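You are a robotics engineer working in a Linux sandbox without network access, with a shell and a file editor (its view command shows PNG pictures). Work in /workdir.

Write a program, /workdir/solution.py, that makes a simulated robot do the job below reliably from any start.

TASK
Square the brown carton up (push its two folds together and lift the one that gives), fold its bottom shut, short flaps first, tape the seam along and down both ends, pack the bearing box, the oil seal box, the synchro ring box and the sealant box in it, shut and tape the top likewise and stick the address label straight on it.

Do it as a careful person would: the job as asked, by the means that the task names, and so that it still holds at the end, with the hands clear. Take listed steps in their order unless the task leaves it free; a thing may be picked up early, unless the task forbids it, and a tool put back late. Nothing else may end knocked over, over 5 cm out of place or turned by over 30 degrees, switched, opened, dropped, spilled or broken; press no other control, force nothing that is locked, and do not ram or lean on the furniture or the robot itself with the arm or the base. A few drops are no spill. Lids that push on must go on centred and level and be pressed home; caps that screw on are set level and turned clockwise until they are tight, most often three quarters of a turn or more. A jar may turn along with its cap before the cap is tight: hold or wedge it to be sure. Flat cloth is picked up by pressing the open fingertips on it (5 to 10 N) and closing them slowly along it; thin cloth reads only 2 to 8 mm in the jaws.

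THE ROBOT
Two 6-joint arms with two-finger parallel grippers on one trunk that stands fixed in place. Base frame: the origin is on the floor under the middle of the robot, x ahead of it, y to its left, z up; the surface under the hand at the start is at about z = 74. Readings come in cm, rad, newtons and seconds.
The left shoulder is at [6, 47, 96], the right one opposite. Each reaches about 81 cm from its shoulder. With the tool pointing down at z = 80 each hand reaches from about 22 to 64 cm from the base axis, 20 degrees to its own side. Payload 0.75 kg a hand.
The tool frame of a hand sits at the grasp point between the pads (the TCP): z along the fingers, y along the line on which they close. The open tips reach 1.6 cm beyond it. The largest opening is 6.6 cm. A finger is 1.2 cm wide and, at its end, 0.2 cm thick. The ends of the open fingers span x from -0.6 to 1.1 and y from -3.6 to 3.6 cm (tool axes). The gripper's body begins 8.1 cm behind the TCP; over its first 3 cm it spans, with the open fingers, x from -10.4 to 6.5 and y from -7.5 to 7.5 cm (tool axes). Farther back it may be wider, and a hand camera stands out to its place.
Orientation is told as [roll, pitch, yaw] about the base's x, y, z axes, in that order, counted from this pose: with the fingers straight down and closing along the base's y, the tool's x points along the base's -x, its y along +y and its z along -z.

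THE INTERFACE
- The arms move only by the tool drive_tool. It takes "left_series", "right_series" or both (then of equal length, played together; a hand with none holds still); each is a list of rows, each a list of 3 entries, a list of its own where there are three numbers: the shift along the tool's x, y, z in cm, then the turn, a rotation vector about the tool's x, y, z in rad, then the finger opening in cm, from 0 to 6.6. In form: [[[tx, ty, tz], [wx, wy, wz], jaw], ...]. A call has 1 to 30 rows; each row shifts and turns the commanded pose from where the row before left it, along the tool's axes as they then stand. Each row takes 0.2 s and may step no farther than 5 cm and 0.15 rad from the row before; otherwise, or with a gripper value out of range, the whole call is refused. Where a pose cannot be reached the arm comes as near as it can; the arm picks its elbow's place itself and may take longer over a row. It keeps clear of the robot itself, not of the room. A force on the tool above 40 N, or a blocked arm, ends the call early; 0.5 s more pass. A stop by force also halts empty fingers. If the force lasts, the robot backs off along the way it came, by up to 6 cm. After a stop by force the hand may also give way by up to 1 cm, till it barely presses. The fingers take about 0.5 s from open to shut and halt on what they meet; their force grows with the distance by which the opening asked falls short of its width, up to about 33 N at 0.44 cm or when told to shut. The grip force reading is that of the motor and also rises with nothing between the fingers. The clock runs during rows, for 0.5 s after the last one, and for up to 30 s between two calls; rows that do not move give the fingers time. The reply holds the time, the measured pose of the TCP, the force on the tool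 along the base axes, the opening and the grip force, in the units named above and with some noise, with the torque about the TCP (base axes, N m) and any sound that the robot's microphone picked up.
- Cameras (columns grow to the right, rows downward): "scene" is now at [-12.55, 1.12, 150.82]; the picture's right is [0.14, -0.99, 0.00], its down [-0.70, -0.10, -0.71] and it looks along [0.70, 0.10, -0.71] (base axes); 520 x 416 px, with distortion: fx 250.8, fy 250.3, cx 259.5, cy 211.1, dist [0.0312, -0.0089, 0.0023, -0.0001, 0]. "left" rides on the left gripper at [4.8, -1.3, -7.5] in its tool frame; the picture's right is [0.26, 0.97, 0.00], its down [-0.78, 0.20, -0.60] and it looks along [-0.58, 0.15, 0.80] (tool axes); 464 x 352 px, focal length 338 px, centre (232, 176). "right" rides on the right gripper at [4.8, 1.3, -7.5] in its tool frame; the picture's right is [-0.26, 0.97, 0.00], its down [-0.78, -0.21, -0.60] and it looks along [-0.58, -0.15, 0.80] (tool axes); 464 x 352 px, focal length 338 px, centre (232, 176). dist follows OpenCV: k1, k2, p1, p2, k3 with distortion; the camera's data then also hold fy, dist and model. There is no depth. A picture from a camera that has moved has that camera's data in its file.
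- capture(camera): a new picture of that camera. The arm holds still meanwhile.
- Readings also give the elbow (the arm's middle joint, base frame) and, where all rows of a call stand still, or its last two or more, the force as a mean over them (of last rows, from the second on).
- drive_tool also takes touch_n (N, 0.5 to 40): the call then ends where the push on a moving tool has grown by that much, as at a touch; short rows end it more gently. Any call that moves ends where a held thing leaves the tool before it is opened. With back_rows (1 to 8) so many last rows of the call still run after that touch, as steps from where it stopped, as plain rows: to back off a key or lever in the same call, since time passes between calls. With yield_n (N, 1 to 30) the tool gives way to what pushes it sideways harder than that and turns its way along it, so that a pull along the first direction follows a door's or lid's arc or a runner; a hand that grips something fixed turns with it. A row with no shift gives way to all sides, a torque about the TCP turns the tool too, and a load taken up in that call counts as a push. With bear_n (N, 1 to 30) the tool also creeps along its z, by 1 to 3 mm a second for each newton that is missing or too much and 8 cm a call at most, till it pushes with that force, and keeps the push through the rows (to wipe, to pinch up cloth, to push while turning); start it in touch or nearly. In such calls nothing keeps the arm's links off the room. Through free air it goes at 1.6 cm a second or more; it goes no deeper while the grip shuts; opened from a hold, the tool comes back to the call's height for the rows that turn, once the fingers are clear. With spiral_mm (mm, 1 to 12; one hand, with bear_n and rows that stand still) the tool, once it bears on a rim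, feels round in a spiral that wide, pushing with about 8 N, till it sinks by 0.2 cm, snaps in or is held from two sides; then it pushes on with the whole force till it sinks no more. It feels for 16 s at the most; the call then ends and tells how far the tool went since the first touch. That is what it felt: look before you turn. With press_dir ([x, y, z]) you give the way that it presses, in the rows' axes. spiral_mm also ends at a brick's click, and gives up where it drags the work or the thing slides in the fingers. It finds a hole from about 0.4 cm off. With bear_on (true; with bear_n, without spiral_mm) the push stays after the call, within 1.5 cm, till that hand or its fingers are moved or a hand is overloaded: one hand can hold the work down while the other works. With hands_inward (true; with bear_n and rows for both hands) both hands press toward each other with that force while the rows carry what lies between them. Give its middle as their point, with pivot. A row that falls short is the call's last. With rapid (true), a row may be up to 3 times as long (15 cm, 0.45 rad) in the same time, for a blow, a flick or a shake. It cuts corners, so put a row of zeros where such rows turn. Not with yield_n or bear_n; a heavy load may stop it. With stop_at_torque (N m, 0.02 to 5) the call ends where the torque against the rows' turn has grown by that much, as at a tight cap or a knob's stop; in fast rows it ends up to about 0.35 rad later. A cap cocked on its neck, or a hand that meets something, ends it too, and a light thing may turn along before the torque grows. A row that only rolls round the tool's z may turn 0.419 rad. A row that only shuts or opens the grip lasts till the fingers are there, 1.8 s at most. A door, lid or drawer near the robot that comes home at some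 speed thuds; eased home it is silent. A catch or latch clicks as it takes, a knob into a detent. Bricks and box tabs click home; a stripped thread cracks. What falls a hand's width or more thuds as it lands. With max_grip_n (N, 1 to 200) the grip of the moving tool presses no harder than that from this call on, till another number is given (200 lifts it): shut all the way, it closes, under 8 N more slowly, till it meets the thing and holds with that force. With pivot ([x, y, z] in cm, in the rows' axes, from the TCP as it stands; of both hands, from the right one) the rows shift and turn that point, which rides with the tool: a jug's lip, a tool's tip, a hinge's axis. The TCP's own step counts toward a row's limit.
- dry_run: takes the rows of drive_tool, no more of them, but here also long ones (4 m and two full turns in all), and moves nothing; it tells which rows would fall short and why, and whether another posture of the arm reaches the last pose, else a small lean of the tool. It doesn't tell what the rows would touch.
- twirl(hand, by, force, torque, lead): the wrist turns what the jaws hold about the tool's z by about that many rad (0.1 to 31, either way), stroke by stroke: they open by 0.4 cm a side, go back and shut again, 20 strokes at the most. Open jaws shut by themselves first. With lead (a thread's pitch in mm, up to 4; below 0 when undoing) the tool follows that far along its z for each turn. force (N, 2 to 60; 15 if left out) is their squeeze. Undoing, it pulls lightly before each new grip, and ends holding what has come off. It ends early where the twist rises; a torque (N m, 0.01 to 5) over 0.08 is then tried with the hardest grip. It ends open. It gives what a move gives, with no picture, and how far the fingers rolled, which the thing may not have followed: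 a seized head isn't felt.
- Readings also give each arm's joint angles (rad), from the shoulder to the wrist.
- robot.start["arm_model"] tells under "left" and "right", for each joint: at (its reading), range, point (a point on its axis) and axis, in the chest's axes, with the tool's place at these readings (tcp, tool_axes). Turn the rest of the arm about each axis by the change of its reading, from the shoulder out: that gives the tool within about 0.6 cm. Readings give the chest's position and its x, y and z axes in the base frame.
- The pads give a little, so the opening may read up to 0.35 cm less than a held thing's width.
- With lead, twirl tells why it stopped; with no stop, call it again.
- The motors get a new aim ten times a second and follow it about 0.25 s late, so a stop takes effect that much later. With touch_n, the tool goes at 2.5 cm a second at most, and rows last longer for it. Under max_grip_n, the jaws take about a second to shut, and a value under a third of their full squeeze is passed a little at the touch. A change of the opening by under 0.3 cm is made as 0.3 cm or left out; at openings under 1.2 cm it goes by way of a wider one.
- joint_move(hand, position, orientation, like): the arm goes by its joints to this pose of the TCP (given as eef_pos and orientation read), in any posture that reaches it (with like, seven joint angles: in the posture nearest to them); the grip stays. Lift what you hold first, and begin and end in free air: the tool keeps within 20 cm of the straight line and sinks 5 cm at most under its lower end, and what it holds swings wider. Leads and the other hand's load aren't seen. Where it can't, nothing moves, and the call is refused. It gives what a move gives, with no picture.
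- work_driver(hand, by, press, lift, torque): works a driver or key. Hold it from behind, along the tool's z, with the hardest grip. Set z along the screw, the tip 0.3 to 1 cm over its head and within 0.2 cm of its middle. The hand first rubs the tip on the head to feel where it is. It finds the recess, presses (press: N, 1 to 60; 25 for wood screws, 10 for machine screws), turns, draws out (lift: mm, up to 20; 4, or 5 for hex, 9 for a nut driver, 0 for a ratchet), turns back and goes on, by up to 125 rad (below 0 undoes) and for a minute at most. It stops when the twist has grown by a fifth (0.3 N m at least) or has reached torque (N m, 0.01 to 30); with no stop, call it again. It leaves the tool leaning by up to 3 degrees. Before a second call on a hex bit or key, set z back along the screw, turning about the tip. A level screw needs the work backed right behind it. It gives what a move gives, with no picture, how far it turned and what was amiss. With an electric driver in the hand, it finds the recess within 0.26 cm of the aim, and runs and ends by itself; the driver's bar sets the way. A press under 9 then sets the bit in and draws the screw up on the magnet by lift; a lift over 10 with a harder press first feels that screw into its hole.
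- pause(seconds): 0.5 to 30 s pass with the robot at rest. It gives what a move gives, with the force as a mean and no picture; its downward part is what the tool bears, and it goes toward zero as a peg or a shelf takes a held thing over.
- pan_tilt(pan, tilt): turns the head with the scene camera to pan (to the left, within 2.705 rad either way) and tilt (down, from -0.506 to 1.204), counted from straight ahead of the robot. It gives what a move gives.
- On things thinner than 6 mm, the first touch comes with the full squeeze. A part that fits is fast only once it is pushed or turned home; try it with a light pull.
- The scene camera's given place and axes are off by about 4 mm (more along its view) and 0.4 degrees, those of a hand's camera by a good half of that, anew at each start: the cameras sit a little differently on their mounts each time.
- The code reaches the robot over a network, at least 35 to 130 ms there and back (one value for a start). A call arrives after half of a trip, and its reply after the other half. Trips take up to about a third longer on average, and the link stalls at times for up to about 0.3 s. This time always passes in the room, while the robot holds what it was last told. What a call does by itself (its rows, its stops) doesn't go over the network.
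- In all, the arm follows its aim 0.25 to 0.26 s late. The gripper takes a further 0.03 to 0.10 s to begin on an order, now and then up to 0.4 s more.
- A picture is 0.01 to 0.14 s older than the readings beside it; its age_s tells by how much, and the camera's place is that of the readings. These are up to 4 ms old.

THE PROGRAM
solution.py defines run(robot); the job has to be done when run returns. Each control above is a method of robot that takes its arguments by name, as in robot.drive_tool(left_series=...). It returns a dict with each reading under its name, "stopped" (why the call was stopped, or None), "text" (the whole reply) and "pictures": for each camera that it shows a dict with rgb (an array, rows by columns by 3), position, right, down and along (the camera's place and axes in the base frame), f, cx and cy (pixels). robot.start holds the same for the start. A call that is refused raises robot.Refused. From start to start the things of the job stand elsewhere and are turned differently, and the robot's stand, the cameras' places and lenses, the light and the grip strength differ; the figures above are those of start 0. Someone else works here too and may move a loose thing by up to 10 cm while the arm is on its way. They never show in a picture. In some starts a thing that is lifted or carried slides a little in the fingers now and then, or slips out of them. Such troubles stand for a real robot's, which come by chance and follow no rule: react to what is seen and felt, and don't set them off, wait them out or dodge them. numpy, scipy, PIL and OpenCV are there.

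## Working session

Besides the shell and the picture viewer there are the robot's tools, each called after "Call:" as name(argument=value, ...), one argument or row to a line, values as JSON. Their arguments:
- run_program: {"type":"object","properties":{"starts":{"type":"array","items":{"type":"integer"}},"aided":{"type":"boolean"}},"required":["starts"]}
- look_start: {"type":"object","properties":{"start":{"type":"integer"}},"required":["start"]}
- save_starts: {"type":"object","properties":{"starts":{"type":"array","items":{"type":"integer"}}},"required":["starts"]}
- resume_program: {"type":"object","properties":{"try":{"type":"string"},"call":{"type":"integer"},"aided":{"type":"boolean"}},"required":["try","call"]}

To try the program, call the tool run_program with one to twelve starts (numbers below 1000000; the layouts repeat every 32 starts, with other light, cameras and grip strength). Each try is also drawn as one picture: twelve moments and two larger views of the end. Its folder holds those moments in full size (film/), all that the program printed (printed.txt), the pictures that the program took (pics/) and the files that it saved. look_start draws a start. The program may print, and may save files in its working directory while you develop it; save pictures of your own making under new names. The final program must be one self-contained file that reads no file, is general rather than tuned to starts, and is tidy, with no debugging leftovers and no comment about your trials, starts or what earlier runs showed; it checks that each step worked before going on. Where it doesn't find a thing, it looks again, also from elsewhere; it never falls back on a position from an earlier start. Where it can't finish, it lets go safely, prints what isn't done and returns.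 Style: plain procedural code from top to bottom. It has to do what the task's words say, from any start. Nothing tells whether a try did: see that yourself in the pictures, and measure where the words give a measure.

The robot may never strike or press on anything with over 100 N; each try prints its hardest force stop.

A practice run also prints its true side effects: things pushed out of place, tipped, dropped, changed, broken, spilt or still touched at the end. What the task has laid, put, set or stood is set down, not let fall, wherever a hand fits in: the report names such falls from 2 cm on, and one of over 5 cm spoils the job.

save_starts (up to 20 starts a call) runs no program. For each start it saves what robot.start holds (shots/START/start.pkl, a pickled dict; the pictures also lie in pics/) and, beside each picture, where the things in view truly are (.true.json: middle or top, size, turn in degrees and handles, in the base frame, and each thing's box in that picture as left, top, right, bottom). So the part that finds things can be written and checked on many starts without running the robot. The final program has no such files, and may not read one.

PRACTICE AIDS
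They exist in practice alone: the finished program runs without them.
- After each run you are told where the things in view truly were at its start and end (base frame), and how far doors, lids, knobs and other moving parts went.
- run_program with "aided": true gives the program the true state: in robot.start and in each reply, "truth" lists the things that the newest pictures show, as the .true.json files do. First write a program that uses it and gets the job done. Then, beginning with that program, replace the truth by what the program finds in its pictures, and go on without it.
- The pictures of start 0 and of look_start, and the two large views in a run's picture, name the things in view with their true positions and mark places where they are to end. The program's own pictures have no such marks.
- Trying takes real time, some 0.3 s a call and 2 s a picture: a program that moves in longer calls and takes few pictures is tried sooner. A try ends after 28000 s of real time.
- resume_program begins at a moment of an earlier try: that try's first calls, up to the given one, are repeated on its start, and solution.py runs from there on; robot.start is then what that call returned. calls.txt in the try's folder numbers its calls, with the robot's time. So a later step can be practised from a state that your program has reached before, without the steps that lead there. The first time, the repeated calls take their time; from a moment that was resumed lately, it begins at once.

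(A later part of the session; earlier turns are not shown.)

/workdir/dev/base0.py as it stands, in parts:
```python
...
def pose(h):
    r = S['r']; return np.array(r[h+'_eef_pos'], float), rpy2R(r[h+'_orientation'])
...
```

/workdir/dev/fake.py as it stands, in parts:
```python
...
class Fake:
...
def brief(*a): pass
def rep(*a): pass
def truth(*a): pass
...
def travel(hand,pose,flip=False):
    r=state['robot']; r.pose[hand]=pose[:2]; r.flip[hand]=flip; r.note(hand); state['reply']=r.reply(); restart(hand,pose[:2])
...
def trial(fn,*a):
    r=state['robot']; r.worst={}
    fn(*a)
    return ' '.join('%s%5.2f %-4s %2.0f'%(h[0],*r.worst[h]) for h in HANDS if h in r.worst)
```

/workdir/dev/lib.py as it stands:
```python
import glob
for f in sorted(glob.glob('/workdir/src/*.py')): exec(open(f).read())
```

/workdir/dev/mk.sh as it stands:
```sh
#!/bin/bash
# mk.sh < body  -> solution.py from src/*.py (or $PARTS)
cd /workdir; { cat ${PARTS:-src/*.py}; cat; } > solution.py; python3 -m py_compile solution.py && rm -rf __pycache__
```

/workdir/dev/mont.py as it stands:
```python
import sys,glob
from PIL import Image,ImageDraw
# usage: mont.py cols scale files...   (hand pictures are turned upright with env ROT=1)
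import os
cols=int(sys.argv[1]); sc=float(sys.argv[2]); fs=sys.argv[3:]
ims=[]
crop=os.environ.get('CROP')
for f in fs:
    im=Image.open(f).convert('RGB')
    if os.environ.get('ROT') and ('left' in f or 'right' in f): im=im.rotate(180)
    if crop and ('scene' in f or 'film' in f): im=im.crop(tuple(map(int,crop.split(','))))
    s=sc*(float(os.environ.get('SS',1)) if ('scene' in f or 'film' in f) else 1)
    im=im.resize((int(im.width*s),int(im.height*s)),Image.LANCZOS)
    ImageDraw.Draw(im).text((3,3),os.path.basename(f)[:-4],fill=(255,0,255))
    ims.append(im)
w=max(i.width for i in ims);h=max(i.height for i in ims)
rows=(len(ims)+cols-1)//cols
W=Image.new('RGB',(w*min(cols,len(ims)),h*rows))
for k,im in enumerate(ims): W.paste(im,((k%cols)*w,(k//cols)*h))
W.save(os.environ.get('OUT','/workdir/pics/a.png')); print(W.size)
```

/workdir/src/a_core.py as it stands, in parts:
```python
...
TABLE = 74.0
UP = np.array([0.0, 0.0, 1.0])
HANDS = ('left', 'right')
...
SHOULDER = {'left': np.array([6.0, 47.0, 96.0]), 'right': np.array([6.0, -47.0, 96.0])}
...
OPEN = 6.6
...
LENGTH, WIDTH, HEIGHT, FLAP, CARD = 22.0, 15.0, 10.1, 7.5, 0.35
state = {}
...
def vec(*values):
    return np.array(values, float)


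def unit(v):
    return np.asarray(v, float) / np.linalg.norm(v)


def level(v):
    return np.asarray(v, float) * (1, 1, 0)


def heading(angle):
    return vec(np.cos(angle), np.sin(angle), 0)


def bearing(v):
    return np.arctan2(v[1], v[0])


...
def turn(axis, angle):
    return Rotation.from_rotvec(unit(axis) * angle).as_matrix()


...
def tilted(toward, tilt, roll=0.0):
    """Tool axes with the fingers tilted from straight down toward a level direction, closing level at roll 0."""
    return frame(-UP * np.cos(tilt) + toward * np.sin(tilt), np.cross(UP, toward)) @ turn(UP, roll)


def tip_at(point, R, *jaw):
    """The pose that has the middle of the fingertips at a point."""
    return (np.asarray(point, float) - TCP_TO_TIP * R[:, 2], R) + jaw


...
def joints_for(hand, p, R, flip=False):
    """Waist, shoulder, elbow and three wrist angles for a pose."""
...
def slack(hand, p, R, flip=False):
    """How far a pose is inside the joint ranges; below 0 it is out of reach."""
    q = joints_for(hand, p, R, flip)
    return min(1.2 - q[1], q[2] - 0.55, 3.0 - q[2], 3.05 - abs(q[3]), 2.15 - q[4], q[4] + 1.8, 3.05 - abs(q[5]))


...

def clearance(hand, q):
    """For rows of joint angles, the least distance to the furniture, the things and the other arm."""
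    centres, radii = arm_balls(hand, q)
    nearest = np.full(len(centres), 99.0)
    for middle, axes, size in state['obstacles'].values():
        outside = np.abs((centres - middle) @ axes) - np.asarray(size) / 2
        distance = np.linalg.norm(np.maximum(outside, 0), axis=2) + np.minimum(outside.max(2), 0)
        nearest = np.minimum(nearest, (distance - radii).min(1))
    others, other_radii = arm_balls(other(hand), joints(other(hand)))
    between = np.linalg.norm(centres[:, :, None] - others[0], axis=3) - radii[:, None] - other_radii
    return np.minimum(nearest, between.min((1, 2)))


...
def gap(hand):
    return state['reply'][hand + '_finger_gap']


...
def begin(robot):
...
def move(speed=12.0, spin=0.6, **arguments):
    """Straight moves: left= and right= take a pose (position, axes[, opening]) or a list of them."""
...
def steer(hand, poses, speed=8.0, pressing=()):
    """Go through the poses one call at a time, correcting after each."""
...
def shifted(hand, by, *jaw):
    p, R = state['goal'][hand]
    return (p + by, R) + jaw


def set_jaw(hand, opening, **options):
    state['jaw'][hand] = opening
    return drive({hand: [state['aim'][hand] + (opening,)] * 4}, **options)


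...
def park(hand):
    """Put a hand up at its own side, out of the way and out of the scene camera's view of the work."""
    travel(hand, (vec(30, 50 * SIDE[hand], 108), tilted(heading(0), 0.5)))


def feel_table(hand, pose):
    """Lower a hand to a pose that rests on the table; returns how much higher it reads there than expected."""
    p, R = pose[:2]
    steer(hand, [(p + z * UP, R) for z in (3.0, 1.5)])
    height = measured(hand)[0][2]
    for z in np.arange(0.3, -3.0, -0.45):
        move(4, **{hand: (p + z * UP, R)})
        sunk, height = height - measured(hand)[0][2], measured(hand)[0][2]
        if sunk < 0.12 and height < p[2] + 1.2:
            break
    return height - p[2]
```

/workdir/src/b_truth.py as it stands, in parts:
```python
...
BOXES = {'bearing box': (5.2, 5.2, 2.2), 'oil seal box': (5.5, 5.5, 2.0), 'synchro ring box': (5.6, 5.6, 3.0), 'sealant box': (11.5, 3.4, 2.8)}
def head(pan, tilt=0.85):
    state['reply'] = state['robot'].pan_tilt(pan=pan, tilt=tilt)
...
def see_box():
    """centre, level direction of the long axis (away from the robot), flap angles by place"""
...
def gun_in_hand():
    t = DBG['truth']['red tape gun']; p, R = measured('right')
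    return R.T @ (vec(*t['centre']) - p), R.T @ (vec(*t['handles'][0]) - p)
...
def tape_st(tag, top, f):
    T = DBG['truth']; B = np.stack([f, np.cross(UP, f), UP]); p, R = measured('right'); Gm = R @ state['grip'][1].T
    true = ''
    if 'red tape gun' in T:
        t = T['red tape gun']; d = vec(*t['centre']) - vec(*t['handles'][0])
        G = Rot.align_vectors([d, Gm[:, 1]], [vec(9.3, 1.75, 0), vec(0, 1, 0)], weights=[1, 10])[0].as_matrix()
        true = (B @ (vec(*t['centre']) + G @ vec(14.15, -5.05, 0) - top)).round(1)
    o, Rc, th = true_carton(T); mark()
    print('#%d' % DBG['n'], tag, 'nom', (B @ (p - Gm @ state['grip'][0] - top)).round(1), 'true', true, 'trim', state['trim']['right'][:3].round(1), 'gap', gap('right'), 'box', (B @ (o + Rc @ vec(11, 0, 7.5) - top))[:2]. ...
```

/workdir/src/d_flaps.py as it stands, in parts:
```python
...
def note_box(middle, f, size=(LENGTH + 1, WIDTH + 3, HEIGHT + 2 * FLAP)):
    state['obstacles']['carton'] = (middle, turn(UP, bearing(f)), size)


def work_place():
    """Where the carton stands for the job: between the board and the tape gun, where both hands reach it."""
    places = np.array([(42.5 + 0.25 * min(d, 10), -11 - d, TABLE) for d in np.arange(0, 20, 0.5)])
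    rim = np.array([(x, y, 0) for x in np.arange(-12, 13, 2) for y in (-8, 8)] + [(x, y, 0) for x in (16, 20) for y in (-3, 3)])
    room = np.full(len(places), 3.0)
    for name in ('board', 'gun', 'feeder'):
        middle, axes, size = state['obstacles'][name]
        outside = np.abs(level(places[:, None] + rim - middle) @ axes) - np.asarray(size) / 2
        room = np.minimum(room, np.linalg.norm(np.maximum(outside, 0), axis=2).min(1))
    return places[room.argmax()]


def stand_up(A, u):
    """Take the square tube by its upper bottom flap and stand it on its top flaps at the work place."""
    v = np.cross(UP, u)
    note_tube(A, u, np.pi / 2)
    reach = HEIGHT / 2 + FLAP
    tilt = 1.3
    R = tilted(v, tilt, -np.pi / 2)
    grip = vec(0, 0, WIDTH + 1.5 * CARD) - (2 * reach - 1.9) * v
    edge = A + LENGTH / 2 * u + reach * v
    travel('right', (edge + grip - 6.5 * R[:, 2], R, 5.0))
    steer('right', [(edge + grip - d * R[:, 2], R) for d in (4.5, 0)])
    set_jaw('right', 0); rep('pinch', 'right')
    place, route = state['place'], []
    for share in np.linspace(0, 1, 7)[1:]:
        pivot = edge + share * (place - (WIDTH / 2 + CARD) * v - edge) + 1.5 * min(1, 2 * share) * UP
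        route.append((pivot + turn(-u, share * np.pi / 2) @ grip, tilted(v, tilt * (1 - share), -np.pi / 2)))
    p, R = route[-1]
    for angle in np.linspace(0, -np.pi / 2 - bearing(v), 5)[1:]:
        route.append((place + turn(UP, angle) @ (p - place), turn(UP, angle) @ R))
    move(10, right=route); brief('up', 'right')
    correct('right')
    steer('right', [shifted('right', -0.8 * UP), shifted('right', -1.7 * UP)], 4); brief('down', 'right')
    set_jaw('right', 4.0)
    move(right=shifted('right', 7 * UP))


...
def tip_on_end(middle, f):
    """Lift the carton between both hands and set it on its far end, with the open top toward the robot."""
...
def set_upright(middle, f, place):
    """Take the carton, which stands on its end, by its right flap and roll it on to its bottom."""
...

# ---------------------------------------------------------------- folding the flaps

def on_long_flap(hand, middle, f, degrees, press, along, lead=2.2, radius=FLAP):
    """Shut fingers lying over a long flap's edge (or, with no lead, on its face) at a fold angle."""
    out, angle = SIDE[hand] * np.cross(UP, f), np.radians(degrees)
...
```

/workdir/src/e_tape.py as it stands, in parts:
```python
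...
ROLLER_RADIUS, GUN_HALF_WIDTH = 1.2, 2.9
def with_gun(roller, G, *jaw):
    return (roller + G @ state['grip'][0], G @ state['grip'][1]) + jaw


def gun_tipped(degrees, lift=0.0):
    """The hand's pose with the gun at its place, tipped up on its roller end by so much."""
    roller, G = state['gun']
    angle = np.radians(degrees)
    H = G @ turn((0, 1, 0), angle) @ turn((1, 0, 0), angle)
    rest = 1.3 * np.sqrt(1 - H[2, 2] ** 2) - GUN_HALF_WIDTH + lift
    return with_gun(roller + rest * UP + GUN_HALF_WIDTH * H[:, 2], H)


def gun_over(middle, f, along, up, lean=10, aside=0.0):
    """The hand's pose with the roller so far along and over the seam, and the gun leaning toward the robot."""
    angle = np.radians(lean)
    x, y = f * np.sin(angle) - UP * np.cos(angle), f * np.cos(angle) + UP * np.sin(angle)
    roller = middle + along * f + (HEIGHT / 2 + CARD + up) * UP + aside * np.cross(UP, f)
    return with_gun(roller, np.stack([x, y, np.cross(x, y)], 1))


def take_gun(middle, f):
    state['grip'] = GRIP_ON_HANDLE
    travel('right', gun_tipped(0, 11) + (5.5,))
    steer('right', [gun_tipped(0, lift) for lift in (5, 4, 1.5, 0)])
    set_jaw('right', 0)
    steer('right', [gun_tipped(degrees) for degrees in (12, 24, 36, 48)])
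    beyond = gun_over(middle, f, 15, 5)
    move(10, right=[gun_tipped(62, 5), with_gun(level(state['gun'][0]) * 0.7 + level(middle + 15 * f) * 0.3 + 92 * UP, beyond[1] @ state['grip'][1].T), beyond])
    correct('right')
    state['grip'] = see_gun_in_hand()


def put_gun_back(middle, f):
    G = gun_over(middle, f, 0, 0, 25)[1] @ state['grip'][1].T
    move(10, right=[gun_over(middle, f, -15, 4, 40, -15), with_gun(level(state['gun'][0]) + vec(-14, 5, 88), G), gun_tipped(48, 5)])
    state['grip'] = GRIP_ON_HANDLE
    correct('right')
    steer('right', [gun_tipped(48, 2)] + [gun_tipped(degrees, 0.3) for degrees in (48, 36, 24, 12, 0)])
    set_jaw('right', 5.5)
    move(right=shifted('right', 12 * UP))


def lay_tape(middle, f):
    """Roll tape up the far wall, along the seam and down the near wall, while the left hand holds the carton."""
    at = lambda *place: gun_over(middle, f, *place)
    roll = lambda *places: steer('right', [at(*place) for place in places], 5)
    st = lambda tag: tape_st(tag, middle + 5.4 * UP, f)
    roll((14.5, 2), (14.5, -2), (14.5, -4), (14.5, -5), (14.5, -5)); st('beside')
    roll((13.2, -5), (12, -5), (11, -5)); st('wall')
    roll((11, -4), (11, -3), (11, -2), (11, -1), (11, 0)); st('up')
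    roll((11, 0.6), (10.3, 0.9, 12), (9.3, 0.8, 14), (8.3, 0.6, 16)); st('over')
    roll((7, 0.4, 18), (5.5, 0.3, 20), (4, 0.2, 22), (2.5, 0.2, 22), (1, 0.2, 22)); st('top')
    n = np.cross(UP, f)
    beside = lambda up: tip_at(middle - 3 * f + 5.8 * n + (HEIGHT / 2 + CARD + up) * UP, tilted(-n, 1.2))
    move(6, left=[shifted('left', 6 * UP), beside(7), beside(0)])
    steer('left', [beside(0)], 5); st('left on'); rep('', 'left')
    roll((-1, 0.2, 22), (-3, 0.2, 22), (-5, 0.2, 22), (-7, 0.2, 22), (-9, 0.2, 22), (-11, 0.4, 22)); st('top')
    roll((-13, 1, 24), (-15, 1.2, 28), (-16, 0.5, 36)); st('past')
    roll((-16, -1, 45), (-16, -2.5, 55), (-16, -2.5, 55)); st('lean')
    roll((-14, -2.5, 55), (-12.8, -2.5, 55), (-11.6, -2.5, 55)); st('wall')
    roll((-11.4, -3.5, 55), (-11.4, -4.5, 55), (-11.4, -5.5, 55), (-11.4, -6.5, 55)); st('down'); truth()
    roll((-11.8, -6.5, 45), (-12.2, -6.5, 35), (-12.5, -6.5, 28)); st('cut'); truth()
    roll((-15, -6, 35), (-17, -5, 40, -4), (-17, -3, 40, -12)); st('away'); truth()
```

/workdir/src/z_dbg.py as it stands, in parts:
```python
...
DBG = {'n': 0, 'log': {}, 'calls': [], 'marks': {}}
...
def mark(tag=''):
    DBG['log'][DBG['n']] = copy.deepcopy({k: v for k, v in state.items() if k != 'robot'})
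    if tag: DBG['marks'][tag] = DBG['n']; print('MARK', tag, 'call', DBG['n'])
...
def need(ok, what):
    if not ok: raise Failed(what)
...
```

```bash
cd /workdir && cat > src/f_pack.py <<'EOF'


# ---------------------------------------------------------------- packing

# For each box: its size, where it goes along the carton, and how high what it lies on is
PACKING = {'bearing box': ((5.2, 5.2, 2.2), -6.3, 0.0), 'oil seal box': ((5.5, 5.5, 2.0), 0.0, 0.0),
           'synchro ring box': ((5.6, 5.6, 3.0), 6.5, 0.0), 'sealant box': ((11.5, 3.4, 2.8), -3.0, 2.2)}
BOARD = 0.9
GRIP_DEPTH = 1.2


def splay_long_flaps(middle, f):
    """Bend both long flaps outward, so that a hand passes between them."""
    def both(degrees, press):
        return {hand: on_long_flap(hand, middle, f, degrees, press, -2, 2.0) for hand in HANDS}

    for hand in HANDS:
        travel(hand, both(0, -5)[hand])
        steer(hand, [both(0, press)[hand] for press in (-3, -1.5)])
    for degrees, press in ((0, 1.5), (-15, 1.5), (-30, 1.5), (-45, 1.5), (-45, -5)):
        move(6, **both(degrees, press)); brief('splay', *HANDS)


def gripping(top, yaw, tilt, off=0.0):
    """The pose that holds a box, given by the middle of its top; the box stands out by off on the camera's side."""
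    return tip_at(top - off * heading(yaw) - GRIP_DEPTH * UP, tilted(heading(yaw), tilt, np.pi))


def ease(hand, pose):
    """How comfortably a hand gets down to a pose; below 0 it doesn't."""
    p, R = pose[:2]
    return min(slack(hand, p, R), slack(hand, p + 7 * UP, R), 0.1 * clearance(hand, joints_for(hand, p + 3 * UP, R))[0], 0.25)


def grip_yaws(name, yaw):
    size = PACKING[name][0]
    return yaw + np.arange(0, 2 * np.pi, np.pi / 2 if size[0] == size[1] else np.pi)


def relay_spot():
    """A free place on the table that both hands reach."""
    spots = np.array([(x, y, TABLE) for x in np.arange(32, 46.0) for y in np.arange(-22, 14.0)])
    room = [0.3 * (57 - np.hypot(*(spots - SHOULDER['right'])[:, :2].T)), 0.2 * (66 - np.hypot(*(spots - SHOULDER['left'])[:, :2].T))]
    for name, margin in (('board', 6), ('carton', 8)):
        room.append(plan_distance(spots, name) - margin)
    return spots[np.min(room, 0).argmax()]


def pick(hand, name, top, yaw, tilt, off):
    """Take a box from above."""
    size = PACKING[name][0]
    p, R = gripping(top, yaw, tilt, off)
    travel(hand, (p + 7 * UP, R, OPEN))
    steer(hand, [(p + 4 * UP, R)])
    under = (size[2] - GRIP_DEPTH) * UP
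    bias = feel_table(hand, (p - under, R), (size[2] + 1.0, size[2] + 0.6, 1.2))
    steer(hand, [(p + bias * UP, R)] * 2, 4)
    set_jaw(hand, 0); rep('picked %.1f' % bias, hand)
    move(hand == 'x' or 12, **{hand: shifted(hand, 7 * UP)})


def set_down(hand, name, pose, above):
    p, R = pose
    travel(hand, (p + above * UP, R))
    steer(hand, [(p + z * UP, R) for z in (above - 1, above - 1)])
    bias = feel_table(hand, pose); rep('down %.1f' % bias, hand)
    set_jaw(hand, min(OPEN, PACKING[name][0][1] + 1.5))
    move(**{hand: (p + above * UP, R)})


def relay(name, top, yaw):
    """Bring a box within the right hand's reach."""
    spot = relay_spot() + PACKING[name][0][2] * UP
    ways = [(min(ease('left', gripping(top, a, tilt)), ease('left', gripping(spot, b, tilt))) - 0.1 * abs(tilt), a, b, tilt)
            for tilt in (0, 0.15, -0.15, 0.3, -0.3, 0.45, -0.45) for a in grip_yaws(name, yaw) for b in np.arange(0, 6.2, np.pi / 4)]
    score, at_pick, at_spot, tilt = max(ways); print('relay', spot, max(ways))
    pick('left', name, top, at_pick, tilt, 0.0)
    set_down('left', name, gripping(spot, at_spot, tilt), 7)
    park('left')


def pack(name):
    size, along, rest = PACKING[name]
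    off, lean = (1.2, 0.12) if abs(along) > 5 else (0.0, 0.0)
    for attempt in range(2):
        top, yaw = see_small_box(name)
        score, yaw, tilt = max((ease('right', gripping(top, a, t, off)) - 0.2 * abs(t - lean), a, t)
                               for t in lean + vec(0, -0.12, 0.12) for a in grip_yaws(name, yaw))
        print(name, top, 'right ease %.2f' % score)
        if score > 0.03 or attempt:
            break
        relay(name, top, yaw)
    pick('right', name, top, yaw, tilt, off)
    middle, f, _ = see_box()
    place = level(middle) + along * f + (TABLE + 2 * CARD + rest + size[2]) * UP
    set_down('right', name, gripping(place, bearing(f if along > 0 else -f), lean, off), TABLE + 21 - place[2] + GRIP_DEPTH + 1)
    brief('packed'); print(DBG['truth'].get(name))
EOF
python3 - <<'EOF'
import re
s=open('/workdir/src/a_core.py').read()
s=s.replace('''def feel_table(hand, pose):''','''def feel_table(hand, pose, heights=(3.0, 1.5)):''').replace("for z in (3.0, 1.5)])","for z in heights])")
s=s.replace('''def clearance(hand, q):''','''def plan_distance(points, name):
    """How far points are from an obstacle, seen from above."""
    middle, axes, size = state['obstacles'][name]
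    return np.linalg.norm(np.maximum(np.abs(level(points - middle) @ axes) - np.asarray(size) / 2, 0), axis=-1)


def clearance(hand, q):''')
open('/workdir/src/a_core.py','w').write(s)
s=open('/workdir/src/f_pack.py').read()
s=s.replace("move(hand == 'x' or 12, **","move(**")
open('/workdir/src/f_pack.py','w').write(s)
s=open('/workdir/src/d_flaps.py').read()
a=s.index('def work_place'); b=s.index('def stand_up')
s=s[:a]+'''def free_place(y):
    """The place nearest to a wanted y where the carton stands clear of the board, the feeder and the tape gun."""
    places = np.array([(43.0, y + d, TABLE) for d in sorted(np.arange(-20, 20, 0.5), key=abs)])
    rim = np.array([(x, y, 0) for x in np.arange(-12, 13, 2) for y in (-8, 0, 8)] + [(x, y, 0) for x in (16, 20) for y in (-3, 3)])
    room = np.min([plan_distance(places[:, None] + rim, name).min(1) for name in ('board', 'gun', 'feeder')], 0)
    return places[np.minimum(room, 2.5).argmax()]


'''+s[b:]
s=s.replace('''

# ---------------------------------------------------------------- folding the flaps
''','''

def slide(middle, f, splay, place, yaw):
    """Take the open carton by its right flap and slide it to a place."""
    out, angle = -np.cross(UP, f), np.radians(splay)
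    R = tilted(f, 0.0)
    grip = middle + (WIDTH / 2 + CARD / 2 - 5 * np.sin(angle)) * out + (HEIGHT / 2 + FLAP - 3.0) * UP
    travel('right', (grip + 8 * UP, R, OPEN))
    steer('right', [(grip + 5.5 * UP, R), (grip, R)])
    set_jaw('right', 0); rep('pinch', 'right')
    Q = turn(UP, yaw - bearing(f))
    there = (level(place) + middle[2] * UP + Q @ (grip - middle + 5 * np.sin(angle) * out), Q @ R)
    steer('right', [there] * 2, 6); brief('slid', 'right')
    set_jaw('right', 4.0)
    move(right=shifted('right', 8 * UP))


# ---------------------------------------------------------------- folding the flaps
''')
open('/workdir/src/d_flaps.py','w').write(s)
s=open('/workdir/src/b_truth.py').read()
s+='''def see_small_box(name):
    T = truth()
    if name not in T: head(0.25); T = truth(); head(-0.15)
    t = T[name]; return vec(*t['centre']) + BOXES[name][2] / 2 * UP, np.radians(t['yaw'])
def watch_gun(pressing=True):
    T = DBG['truth']
    if 'red tape gun' not in T: T = truth()
    c, h = gun_in_hand(); Y = vec(0, 1, 0)
    X = unit((c - h) * vec(1, 0, 1)); G = np.stack([X, Y, np.cross(X, Y)], 1)
    grip = G.T @ -(c + G @ vec(14.15, -5.05, 0))
    if pressing: grip[:2] = state['grip'][0][:2]
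    state['grip'] = (grip, G.T)
'''
s=s.replace("'gap', gap('right'), 'box'","'gap', gap('right'), 'tau %.0f' % np.degrees(np.arcsin(state['grip'][1][0, 2])), 'box'")
open('/workdir/src/b_truth.py','w').write(s)
s=open('/workdir/src/e_tape.py').read()
s=s.replace('''    roll = lambda *places: steer('right', [at(*place) for place in places], 5)
''','''    def roll(*places):
        for place in places:
            steer('right', [at(*place)], 5)
            watch_gun()
''')
s=s.replace("roll((-14, -2.5, 55), (-12.8, -2.5, 55), (-11.6, -2.5, 55))","roll((-14, -2.5, 55), (-13, -2.5, 55), (-12, -2.5, 55))").replace("roll((-11.4, -3.5, 55), (-11.4, -4.5, 55), (-11.4, -5.5, 55), (-11.4, -6.5, 55))","roll((-11.9, -3.5, 55), (-11.9, -4.5, 55), (-11.9, -5.5, 55), (-11.9, -6.5, 55))").replace("roll((-11.8, -6.5, 45), (-12.2, -6.5, 35), (-12.5, -6.5, 28))","roll((-12.1, -6.5, 45), (-12.4, -6.5, 35), (-12.6, -6.5, 28))")
open('/workdir/src/e_tape.py','w').write(s)
EOF
cat > /tmp/r2.py <<'EOF'
exec(open('/workdir/dev/fake.py').read())
for z in (86.6,79.4):
  for g,yaw in (((45.3,-40.2),0),((44,-50),-9),((43,-63),-1),((48,-45),15),((40,-45),-20)):
        begin(Fake()); c=vec(42.5,-11,z); f=heading(0); G=turn(UP,np.radians(yaw)); state['gun']=(vec(*g,76.9)+G@vec(14.15,-5.05,0),G)
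        a=trial(take_gun,c,f); travel('right',gun_over(c,f,-17,-3,40,-12))
        print(z,g,yaw,'|',a,'|',trial(put_gun_back,c,f))
EOF
python3 /tmp/r2.py
```

```text
86.6 (45.3, -40.2) 0 | r-0.09 q6   59 | r 0.01 q6   56
86.6 (44, -50) -9 | r-0.15 q6   59 | r-0.03 q6   56
86.6 (43, -63) -1 | r-0.71 far  67 | r-0.50 q6   63
86.6 (48, -45) 15 | r-0.69 far  67 | r-0.41 q6   63
86.6 (40, -45) -20 | r 0.15 q6   58 | r 0.06 q6   47
79.4 (45.3, -40.2) 0 | r-0.09 q6   59 | r 0.01 q6   56
79.4 (44, -50) -9 | r-0.15 q6   59 | r-0.03 q6   56
79.4 (43, -63) -1 | r-0.71 far  67 | r-0.50 q6   63
79.4 (48, -45) 15 | r-0.69 far  67 | r-0.41 q6   63
79.4 (40, -45) -20 | r 0.15 q6   56 | r 0.06 q6   47
```

```bash
cd /workdir && python3 - <<'EOF'
s=open('/workdir/src/e_tape.py').read()
a=s.index('def gun_tipped'); b=s.index('def gun_over')
s=s[:a]+'''def gun_tipped(degrees, lift=0.0):
    """The hand's pose with the gun tipped up on its roller end by so much, and drawn in from its place meanwhile."""
    roller, G = state['gun']
    angle, share = np.radians(degrees), min(1.0, degrees / 48)
    H = turn(UP, -share * bearing(G[:, 0])) @ G @ turn((0, 1, 0), angle) @ turn((1, 0, 0), angle)
    roller = roller + share * vec(50 - roller[0], -0.5 * (45 + roller[1]), 0)
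    rest = 1.3 * np.sqrt(1 - H[2, 2] ** 2) - GUN_HALF_WIDTH + lift
    return with_gun(roller + rest * UP + GUN_HALF_WIDTH * H[:, 2], H)


'''+s[b:]
s=s.replace("with_gun(level(state['gun'][0]) * 0.7 + level(middle + 15 * f) * 0.3 + 92 * UP, beyond[1] @ state['grip'][1].T), beyond])",
 "gun_over(middle, f, 11, 5, 10, -26), gun_over(middle, f, 15, 5, 10, -12), beyond])")
s=s.replace('''    G = gun_over(middle, f, 0, 0, 25)[1] @ state['grip'][1].T
    move(10, right=[gun_over(middle, f, -15, 4, 40, -15), with_gun(level(state['gun'][0]) + vec(-14, 5, 88), G), gun_tipped(48, 5)])''','''    move(10, right=[gun_over(middle, f, -12, 2, 30, -18), gun_over(middle, f, 2, 1, 20, -28), gun_tipped(48, 5)])''')
open('/workdir/src/e_tape.py','w').write(s)
EOF
echo "def watch_gun(*a): pass" >> dev/fake.py; python3 /tmp/r2.py
dev/mk.sh <<'EOF'
FROM=(75,107)
def main(robot):
    c,f,fl=see_box(); note_box(c-3.5*UP,f,(23,17,18.5)); need(fl['left']>1.38,'close')
    take_gun(c,f); mark('hover')
    lay_tape(c,f); mark('taped')
    move(left=shifted('left',10*UP))
    put_gun_back(c,f); mark('back'); print(truth().get('red tape gun'))
    c,f,fl=see_box(); note_box(c-3.5*UP,f,(23,17,18.5)); need(fl['left']>1.5,'tape')
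    tip_on_end(c,f); mark('on end')
    T,c,R=brief(); need(abs(R[2,1])<.2,'tip')
    f=-unit(level(R[:,1]))
    set_upright(c,f,free_place(-21)); brief('upright'); mark('upright')
    c,f,fl=see_box(); need(c[2]<80,'upright'); note_box(c+3.5*UP,f,(23,17,18.5))
    splay_long_flaps(c,f); mark('splayed'); park('left'); park('right'); truth()
EOF
```

```text
86.6 (45.3, -40.2) 0 | r 0.05 q6   58 | r 0.15 q6   47
86.6 (44, -50) -9 | r-0.07 q6   58 | r 0.07 q6   49
86.6 (43, -63) -1 | r-0.19 q6   58 | r-0.03 q6   51
86.6 (48, -45) 15 | r 0.04 q6   58 | r 0.15 q6   47
86.6 (40, -45) -20 | r-0.05 q6   58 | r 0.09 q6   49
79.4 (45.3, -40.2) 0 | r 0.05 q6   56 | r 0.08 near 47
79.4 (44, -50) -9 | r-0.07 q6   56 | r 0.08 q6   49
79.4 (43, -63) -1 | r-0.19 q6   56 | r-0.03 q6   51
79.4 (48, -45) 15 | r 0.04 q6   56 | r 0.08 near 47
79.4 (40, -45) -20 | r-0.05 q6   56 | r 0.08 near 49
```

Call:
resume_program(
  try="075_start15",
  call=107,
  aided=true,
)

```text
start 15: the program ran to its end; ended at 335 s after 132 calls; force stops 0; side effects: none; picture: runs/077_start15/film.png
truly, at the start (base frame, cm): brown carton middle [42.5, -2.5, 74.2], turned -90.0 degrees; bearing box middle [33.5, 17.7, 76.0], turned -86.0 degrees; brown carton inside top [38.0, -2.5, 81.8], turned -90.0 degrees; oil seal box middle [33.8, 27.3, 75.9], turned -95.0 degrees; synchro ring box middle [47.5, 17.7, 76.4], turned -93.0 degrees; sealant box middle [47.0, 27.3, 76.3], turned 2.0 degrees; address label middle [63.4, 18.0, 81.5], turned -90.0 degrees; order board middle [42.0, 22.5, 74.4], turned -90.0 degrees; brown carton left bottom flap middle [34.0, 1.0, 74.8], turned to 0.0 degrees (shut 90.0, open 0.0); brown carton front bottom flap middle [33.6, -2.5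, 74.2], turned to 0.0 degrees (shut 90.0, open 0.0); brown carton back bottom flap middle [33.6, -17.5, 75.1], turned to 0.0 degrees (shut 90.0, open 0.0); brown carton left wall middle [42.5, 1.0, 74.8], turned to 2.0 degrees (shut 90.0, open 0.0); brown carton back wall middle [42.5, -17.5, 75.1], turned to 178.0 degrees (shut 90.0, open 0.0); brown carton left top flap middle [51.0, 1.0, 74.8], turned to 0.0 degrees (shut 90.0, open 0.0); label feeder middle [66.0, 18.0, 77.7], turned -90.0 degrees; brown carton front top flap middle [51.4, -2.5, 74.2], turned to 0.0 degrees (shut 90.0, open 0.0)
truly, at the end (base frame, cm): brown carton middle [42.3, -12.6, 79.2], turned 1.0 degrees; bearing box middle [33.5, 17.7, 76.0], turned -86.0 degrees; oil seal box middle [33.8, 27.3, 75.9], turned -95.0 degrees; synchro ring box middle [47.5, 17.8, 76.4], turned -93.0 degrees; sealant box middle [47.0, 27.4, 76.3], turned 2.0 degrees; address label middle [63.4, 18.0, 81.5], turned -90.0 degrees; brown carton back top flap middle [42.5, -29.5, 87.8], turned to -23.4 degrees (shut 90.0, open 0.0); brown carton left top flap middle [31.3, -20.4, 87.7], turned to 1.1 degrees (shut 90.0, open 0.0); red tape gun middle [45.7, -40.3, 76.9], turned -1.0 degrees; brown carton back wall middle [42.5, -28.0, 79.2], turned to 90.3 degrees (shut 90.0, open 0.0); brown carton left wall middle [31.2, -20.4, 79.2], turned to 89.7 degrees (shut 90.0, open 0.0); brown carton right top flap middle [53.6, -20.2, 87.7], turned to 0.0 degrees (shut 90.0, open 0.0); needle bearing middle [54.0, 66.0, 76.2], turned -13.0 degrees; brown carton back bottom flap middle [42.5, -24.2, 74.2], turned to 90.0 degrees (shut 90.0, open 0.0); order board middle [42.0, 22.6, 74.4], turned -90.0 degrees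; brown carton left bottom flap middle [35.1, -20.3, 74.5], turned to 89.7 degrees (shut 90.0, open 0.0)
truly, parts that move: brown carton left bottom flap turns from 90 (shut) to 0 (open) degrees: 0 at the start, 0 to 91.7 on the way, 89.7 at the end; brown carton front bottom flap turns from 90 (shut) to 0 (open) degrees: 0 at the start, 0 to 90.3 on the way, 90 at the end; brown carton back bottom flap turns from 90 (shut) to 0 (open) degrees: 0 at the start, -1.3 to 90.3 on the way, 90 at the end; brown carton left wall turns from 90 (shut) to 0 (open) degrees: 2 at the start, 2 to 89.8 on the way, 89.7 at the end; brown carton back wall turns from 90 (shut) to 0 (open) degrees: 178 at the start, 90.2 to 178 on the way, 90.3 at the end; brown carton left top flap turns from 90 (shut) to 0 (open) degrees: 0 at the start, 0 to 1.1 on the way, 1.1 at the end; brown carton front top flap turns from 90 (shut) to 0 (open) degrees: 0 at the start, -33.4 to 3.9 on the way, -14.7 at the end; brown carton right bottom flap turns from 90 (shut) to 0 (open) degrees: 83.9 at the start, 83.9 to 90 on the way, 89.7 at the end
.02] th 90 backB=90 frontB=90 leftB=90 rightB=90 l [44.5 -4.7 93.6] r [ 44.4 -19.2  94.3]
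#202 down A [44.7 -3.5 76.5] c [ 44.  -11.6  87.1] yaw -114 up 87 v [-1.    0.05 -0.02] th 90 backB=90 frontB=90 leftB=90 rightB=90 l [44.7 -4.6 87.9] r [ 44.6 -19.3  88.4]
#203 open A [43.1 -4.1 74.4] c [ 43.1 -11.7  85.4] yaw -141 up 90 v [-1.   -0.01 -0.01] th 90 backB=90 frontB=90 leftB=90 rightB=90 l [43.3 -4.2 87.3] r [ 43.7 -19.9  87.8]
#205 free A [43.1 -4.1 74.4] c [ 43.1 -11.7  85.3] yaw -93 up 90 v [-1.   -0.01 -0.  ] th 90 backB=90 frontB=90 leftB=90 rightB=90
MARK on end call 205
#205  A [43.1 -4.1 74.4] c [ 43.1 -11.7  85.3] yaw -93 up 90 v [-1.   -0.01 -0.  ] th 90 backB=90 frontB=90 leftB=90 rightB=90
#212 pinch r tip [ 34.  -19.4  84.6] miss [-0.  -0.  -0.2] [0. 0. 0.] trim [0.1 0.5 0.3] F [-2. -5.  4.] gap 0.25 q [ 1.3  0.5  2.3 -1.7  1.1  2.8]
#213 roll A [37.7 -8.7 76.7] c [ 43.4 -15.9  86.5] yaw 3 up 58 v [-0.85  0.03  0.52] th 90 backB=90 frontB=90 leftB=90 rightB=90 r [ 35.5 -22.5  91. ]
#214 roll A [ 33.3 -10.6  80.2] c [ 43.1 -17.9  85.5] yaw 1 up 27 v [-0.46  0.02  0.89] th 90 backB=90 frontB=90 leftB=90 rightB=90 r [ 39.  -25.2  93. ]
#215 roll A [ 30.8 -13.5  81.7] c [ 42.  -20.8  81.4] yaw 1 up -2 v [0.04 0.02 1.  ] th 90 backB=90 frontB=90 leftB=90 rightB=90 r [ 42.2 -28.4  89.7]
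#217 down A [ 31.6 -13.5  80.7] c [ 42.7 -20.9  80.5] yaw 1 up -2 v [0.03 0.01 1.  ] th 90 backB=90 frontB=90 leftB=90 rightB=90 r [ 42.8 -28.5  88.7]
#219 upright A [ 31.5 -13.4  79.3] c [ 42.5 -20.9  79.3] yaw -0 up -0 v [0. 0. 1.] th 90 backB=90 frontB=90 leftB=90 rightB=90
MARK upright call 219
#232 splay A [ 31.5 -13.4  79.2] c [ 42.6 -20.9  79.2] yaw -0 up -0 v [ 0. -0.  1.] th 90 backB=90 backT=3 frontB=90 leftB=90 l [ 40.5 -15.5  91.3] r [ 40.6 -26.   91.5]
#233 splay A [ 31.5 -13.4  79.2] c [ 42.6 -20.9  79.2] yaw 0 up 0 v [-0. -0.  1.] th 90 backB=90 backT=-7 frontB=90 frontT=-11 l [ 40.5 -13.9  91.2] r [ 40.6 -27.3  91.5]
#234 splay A [ 31.5 -13.4  79.2] c [ 42.6 -20.9  79.2] yaw 0 up -0 v [ 0. -0.  1.] th 90 backB=90 backT=-25 frontB=90 frontT=-23 l [ 40.5 -12.3  90.7] r [ 40.7 -29.5  90.9]
#235 splay A [ 31.6 -13.4  79.2] c [ 42.8 -20.8  79.2] yaw 1 up 0 v [-0.  0.  1.] th 90 backB=90 backT=-52 frontB=90 frontT=-33 l [ 40.4 -11.   90.1] r [ 41.1 -32.3  88.7]
#236 splay A [ 31.3 -12.9  79.2] c [ 42.4 -20.3  79.2] yaw 0 up -0 v [ 0. -0.  1.] th 90 backB=90 backT=-23 frontB=90 frontT=-15 l [ 40.4 -10.   92.1] r [ 40.4 -31.5  93.6]
MARK splayed call 236
```

```bash
cd /workdir && head -c -1900 runs/077_start15/printed.txt | cut -c1-190; tail -3 runs/077_start15/calls.txt; dev/mk.sh <<'EOF'
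FROM=(77,239)
def main(robot):
    c,f,fl=see_box(); need(c[2]<80,'upright'); note_box(c+3.5*UP,f,(23,21,18.5))
    for name in PACKING: pack(name); mark(name)
    park('right'); truth()
EOF
```

```text
grip [-18.04   2.79  -0.95] tau 8.0
MARK hover call 123
#128 beside nom [14.5  0.  -4.7] true [14.6  0.  -4.7] trim [-0.2  0.2  1.2] gap 2.16 tau 8 box [ 0.1 -0.2] [89, 86]
#131 wall nom [12.2 -0.4 -4.9] true [12.6 -0.4 -4.9] trim [-0.9  0.6  3.1] gap 2.16 tau 8 box [ 0.1 -0.2] [90, 87]
#136 up nom [10.6  0.2  0.4] true [11.1  0.2  0.3] trim [-1.2  0.7  3.3] gap 2.16 tau 9 box [-0.9 -0.1] [90, 87]
#140 over nom [ 8.3 -0.   1.2] true [ 8.8 -0.   1.3] trim [-0.5 -0.   2. ] gap 2.16 tau 9 box [-0.9 -0.1] [90, 89]
#145 top nom [1.4 0.2 0.8] true [2.  0.2 1. ] trim [-0.6  0.2 -0.2] gap 2.16 tau 9 box [-0.9 -0.1] [90, 90]
#147 left on nom [1.4 0.2 0.8] true [ 1.9 -0.1  1. ] trim [-0.6  0.2 -0.2] gap 2.16 tau 9 box [-0.9 -0.1] [90, 90]
#147  l tip [38.9 -5.8 91.4] miss [ 0.3  0.  -0.7] [-3. -1.  1.] trim [-0.1  0.2 -1.1] F [-3.  2. 11.] gap 0.0 q [-0.8  0.7  1.6 -1.7  0.8  2.2]
#153 top nom [-11.2  -0.3   0.2] true [-8.7 -0.3  1. ] trim [-0.5  0.1 -0.8] gap 2.3 tau 7 box [-0.9 -0.1] [90, 90]
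#156 past nom [-16.5  -0.3   0.1] true [-16.   -0.3   0.1] trim [-0.2 -0.2  1.3] gap 2.16 tau 7 box [-0.9 -0.1] [90, 90]
#158 OUT OF REACH ['right hand out of reach, approached as far as the arm can: row 3 (row 3: joint 4 at its end (1 is at the shoulder); short by 1.1 cm and 0.035 rad)']
#159 OUT OF REACH ['right hand out of reach, approached as far as the arm can: row 2 (row 2: joint 4 at its end (1 is at the shoulder); short by 0.9 cm and 0.035 rad)']
#159 lean nom [-15.7   0.1  -1.5] true [-14.6   0.1  -1.5] trim [0. 0. 0.] gap 2.16 tau 7 box [-0.9 -0.1] [90, 90]
#162 wall nom [-12.2  -0.6  -3.1] true [-12.3  -0.6  -4.5] trim [1.  0.2 0.6] gap 2.3 tau 5 box [ 0.1 -0.2] [90, 90]
#166 down nom [-11.6  -0.1  -6.1] true [-11.9  -0.1  -7.7] trim [ 0.9 -0.3 -0.1] gap 2.34 tau 4 box [ 0.8 -0.2] [90, 90]
#170 cut nom [-12.9   0.5  -6.2] true [-14.6   0.5  -6.8] trim [ 1.5 -0.4  0.6] gap 2.34 tau 6 box [ 1.1 -0.2] [90, 90]
#174 away nom [-16.7 -11.7  -2.8] true [-18.3 -11.7  -4.1] trim [-0.  -0.1  0.4] gap 2.34 tau 7 box [ 1.1 -0.2] [90, 90]
MARK taped call 175
MARK back call 185
{'name': 'red tape gun', 'centre': [45.7, -40.3, 76.9], 'size': [30.7, 12.5, 5.8], 'yaw': -1.0, 'tilt': 0, 'foot_top_z': [74.0, 79.8], 'handles': [[36.3, -41.9, 76.9]]}
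#196 squeezed A [55.6 -5.8 86.6] c [ 43.8 -12.1  86.6] yaw 174 up 0 v [-0.  0. -1.] th 90 backB=90 frontB=90 leftB=90 rightB=90 l [40.7 -4.5 87.7] r [ 39.6 -19.4  87.7]
#197 lift A [55.  -5.4 89.2] c [ 43.4 -12.   89.8] yaw 176 up 0 v [-0.01 -0.07 -1.  ] th 90 backB=90 frontB=90 leftB=90 rightB=90 l [40.1 -4.4 90.2] r [ 39.5 -19.3  91.4]
#198 lift A [54.  -4.9 94.9] c [ 42.6 -11.8  94.9] yaw 177 up -0 v [ 0.01  0.   -1.  ] th 90 backB=90 frontB=90 leftB=90 rightB=90 l [39.2 -4.6 95.8] r [ 38.9 -19.2  95.8]
#199 lift A [51.3 -3.8 87.7] c [ 42.7 -11.2  94.7] yaw 180 up 44 v [-0.69  0.12 -0.72] th 90 backB=90 frontB=90 leftB=90 rightB=90 l [41.8 -4.5 96.8] r [ 40.8 -19.   96.3]
#200 lift A [44.4 -3.5 82.3] c [ 43.7 -11.5  92.9] yaw -119 up 87 v [-1.    0.06 -0.02] th 90 backB=90 frontB=90 leftB=90 rightB=90 l [44.5 -4.7 93.6] r [ 44.4 -19.2  94.3]
#202 down A [44.7 -3.5 76.5] c [ 44.  -11.6  87.1] yaw -114 up 87 v [-1.    0.05 -0.02] th 90 backB=90 frontB=90 leftB=90 rightB=90 l [44.7 -4.6 87.9] r [ 44.6 -19.3  88.4]
#203 open A [43.1 -4.1 74.4] c [ 43.1 -11.7  85.4] yaw -141 up 90 v [-1.   -0.01 -0.01] th 90 backB=90 frontB=90 leftB=90 rightB=90 l [43.3 -4.2 87.3] r [ 43.7 -19.9  87.8]
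#205 free A [43.1 -4.1 74.4] c [ 43.1 -11.7  85.3] yaw -93 up 90 v [-1.   -0.01 -0.  ] th 90 backB=90 frontB=90 leftB=90 rightB=90
MARK on end call 205
#205  A [43.
237 333.0 s joint_move
238 335.2 s joint_move
239 335.3 s capture
```

Call:
resume_program(
  try="077_start15",
  call=239,
  aided=true,
)

```text
start 15: the program ran to its end; ended at 336 s after 1 calls; force stops 1, the hardest at 46 N; side effects: none; picture: runs/078_start15/film.png
truly, at the start (base frame, cm): brown carton middle [42.5, -2.5, 74.2], turned -90.0 degrees; bearing box middle [33.5, 17.7, 76.0], turned -86.0 degrees; brown carton inside top [38.0, -2.5, 81.8], turned -90.0 degrees; oil seal box middle [33.8, 27.3, 75.9], turned -95.0 degrees; synchro ring box middle [47.5, 17.7, 76.4], turned -93.0 degrees; sealant box middle [47.0, 27.3, 76.3], turned 2.0 degrees; address label middle [63.4, 18.0, 81.5], turned -90.0 degrees; order board middle [42.0, 22.5, 74.4], turned -90.0 degrees; brown carton left bottom flap middle [34.0, 1.0, 74.8], turned to 0.0 degrees (shut 90.0, open 0.0); brown carton front bottom flap middle [33.6, -2.5, 74.2], turned to 0.0 degrees (shut 90.0, open 0.0); brown carton back bottom flap middle [33.6, -17.5, 75.1], turned to 0.0 degrees (shut 90.0, open 0.0); brown carton left wall middle [42.5, 1.0, 74.8], turned to 2.0 degrees (shut 90.0, open 0.0); brown carton back wall middle [42.5, -17.5, 75.1], turned to 178.0 degrees (shut 90.0, open 0.0); brown carton left top flap middle [51.0, 1.0, 74.8], turned to 0.0 degrees (shut 90.0, open 0.0); label feeder middle [66.0, 18.0, 77.7], turned -90.0 degrees; brown carton front top flap middle [51.4, -2.5, 74.2], turned to 0.0 degrees (shut 90.0, open 0.0)
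truly, at the end (base frame, cm): brown carton middle [37.4, 2.1, 86.6], turned -165.0 degrees; bearing box middle [33.5, 17.7, 76.0], turned -86.0 degrees; brown carton inside top [39.4, -5.3, 91.1], turned -165.0 degrees; oil seal box middle [33.8, 27.3, 75.9], turned -95.0 degrees; synchro ring box middle [47.5, 17.8, 76.4], turned -93.0 degrees; sealant box middle [47.0, 27.4, 76.3], turned 2.0 degrees; address label middle [63.4, 18.0, 81.5], turned -90.0 degrees; red tape gun middle [48.8, -40.8, 76.9], turned 0.0 degrees; brown carton back bottom flap middle [40.8, -12.5, 95.5], turned to 5.7 degrees (shut 90.0, open 0.0); needle bearing middle [54.0, 66.0, 76.2], turned -13.0 degrees; brown carton back wall middle [40.9, -12.9, 86.6], turned to 92.3 degrees (shut 90.0, open 0.0); order board middle [42.0, 22.6, 74.4], turned -90.0 degrees
truly, parts that move: brown carton left bottom flap turns from 90 (shut) to 0 (open) degrees: 0 at the start, 0 to 0 on the way, 0 at the end; brown carton front bottom flap turns from 90 (shut) to 0 (open) degrees: 0 at the start, 0 to 90.3 on the way, 51.6 at the end; brown carton back bottom flap turns from 90 (shut) to 0 (open) degrees: 0 at the start, -16 to 90.1 on the way, 5.7 at the end; brown carton left wall turns from 90 (shut) to 0 (open) degrees: 2 at the start, 2 to 2 on the way, 2 at the end; brown carton back wall turns from 90 (shut) to 0 (open) degrees: 178 at the start, 89.9 to 178 on the way, 92.3 at the end; brown carton left top flap turns from 90 (shut) to 0 (open) degrees: 0 at the start, 0 to 0 on the way, 0 at the end; brown carton front top flap turns from 90 (shut) to 0 (open) degrees: 0 at the start, 0 to 0 on the way, 0 at the end; brown carton right bottom flap turns from 90 (shut) to 0 (open)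 degrees: 89.2 at the start, 84.8 to 90 on the way, 85.4 at the end
FAILED upright
```

```bash
cd /workdir && diff <(head -239 runs/077_start15/calls.txt) <(head -239 runs/078_start15/calls.txt) | head -8; F=runs/078_start15/film; ls $F | tr '\n' ' '; CROP=180,90,420,290 SS=1.6 python3 dev/mont.py 4 1 $F/0[1-8]*
```

```text
124,151c124,151
< 124 182.8 s drive_tool
< 125 184.0 s drive_tool
< 126 185.0 s drive_tool
< 127 186.2 s drive_tool
< 128 187.0 s drive_tool
< 129 188.0 s drive_tool
< 130 189.2 s drive_tool
00_157s.png 01_166s.png 02_191s.png 03_202s.png 04_225s.png 05_237s.png 06_265s.png 07_280s.png 08_311s.png 09_328s.png 10_336s.png 11_336s.png (1536, 640)
```

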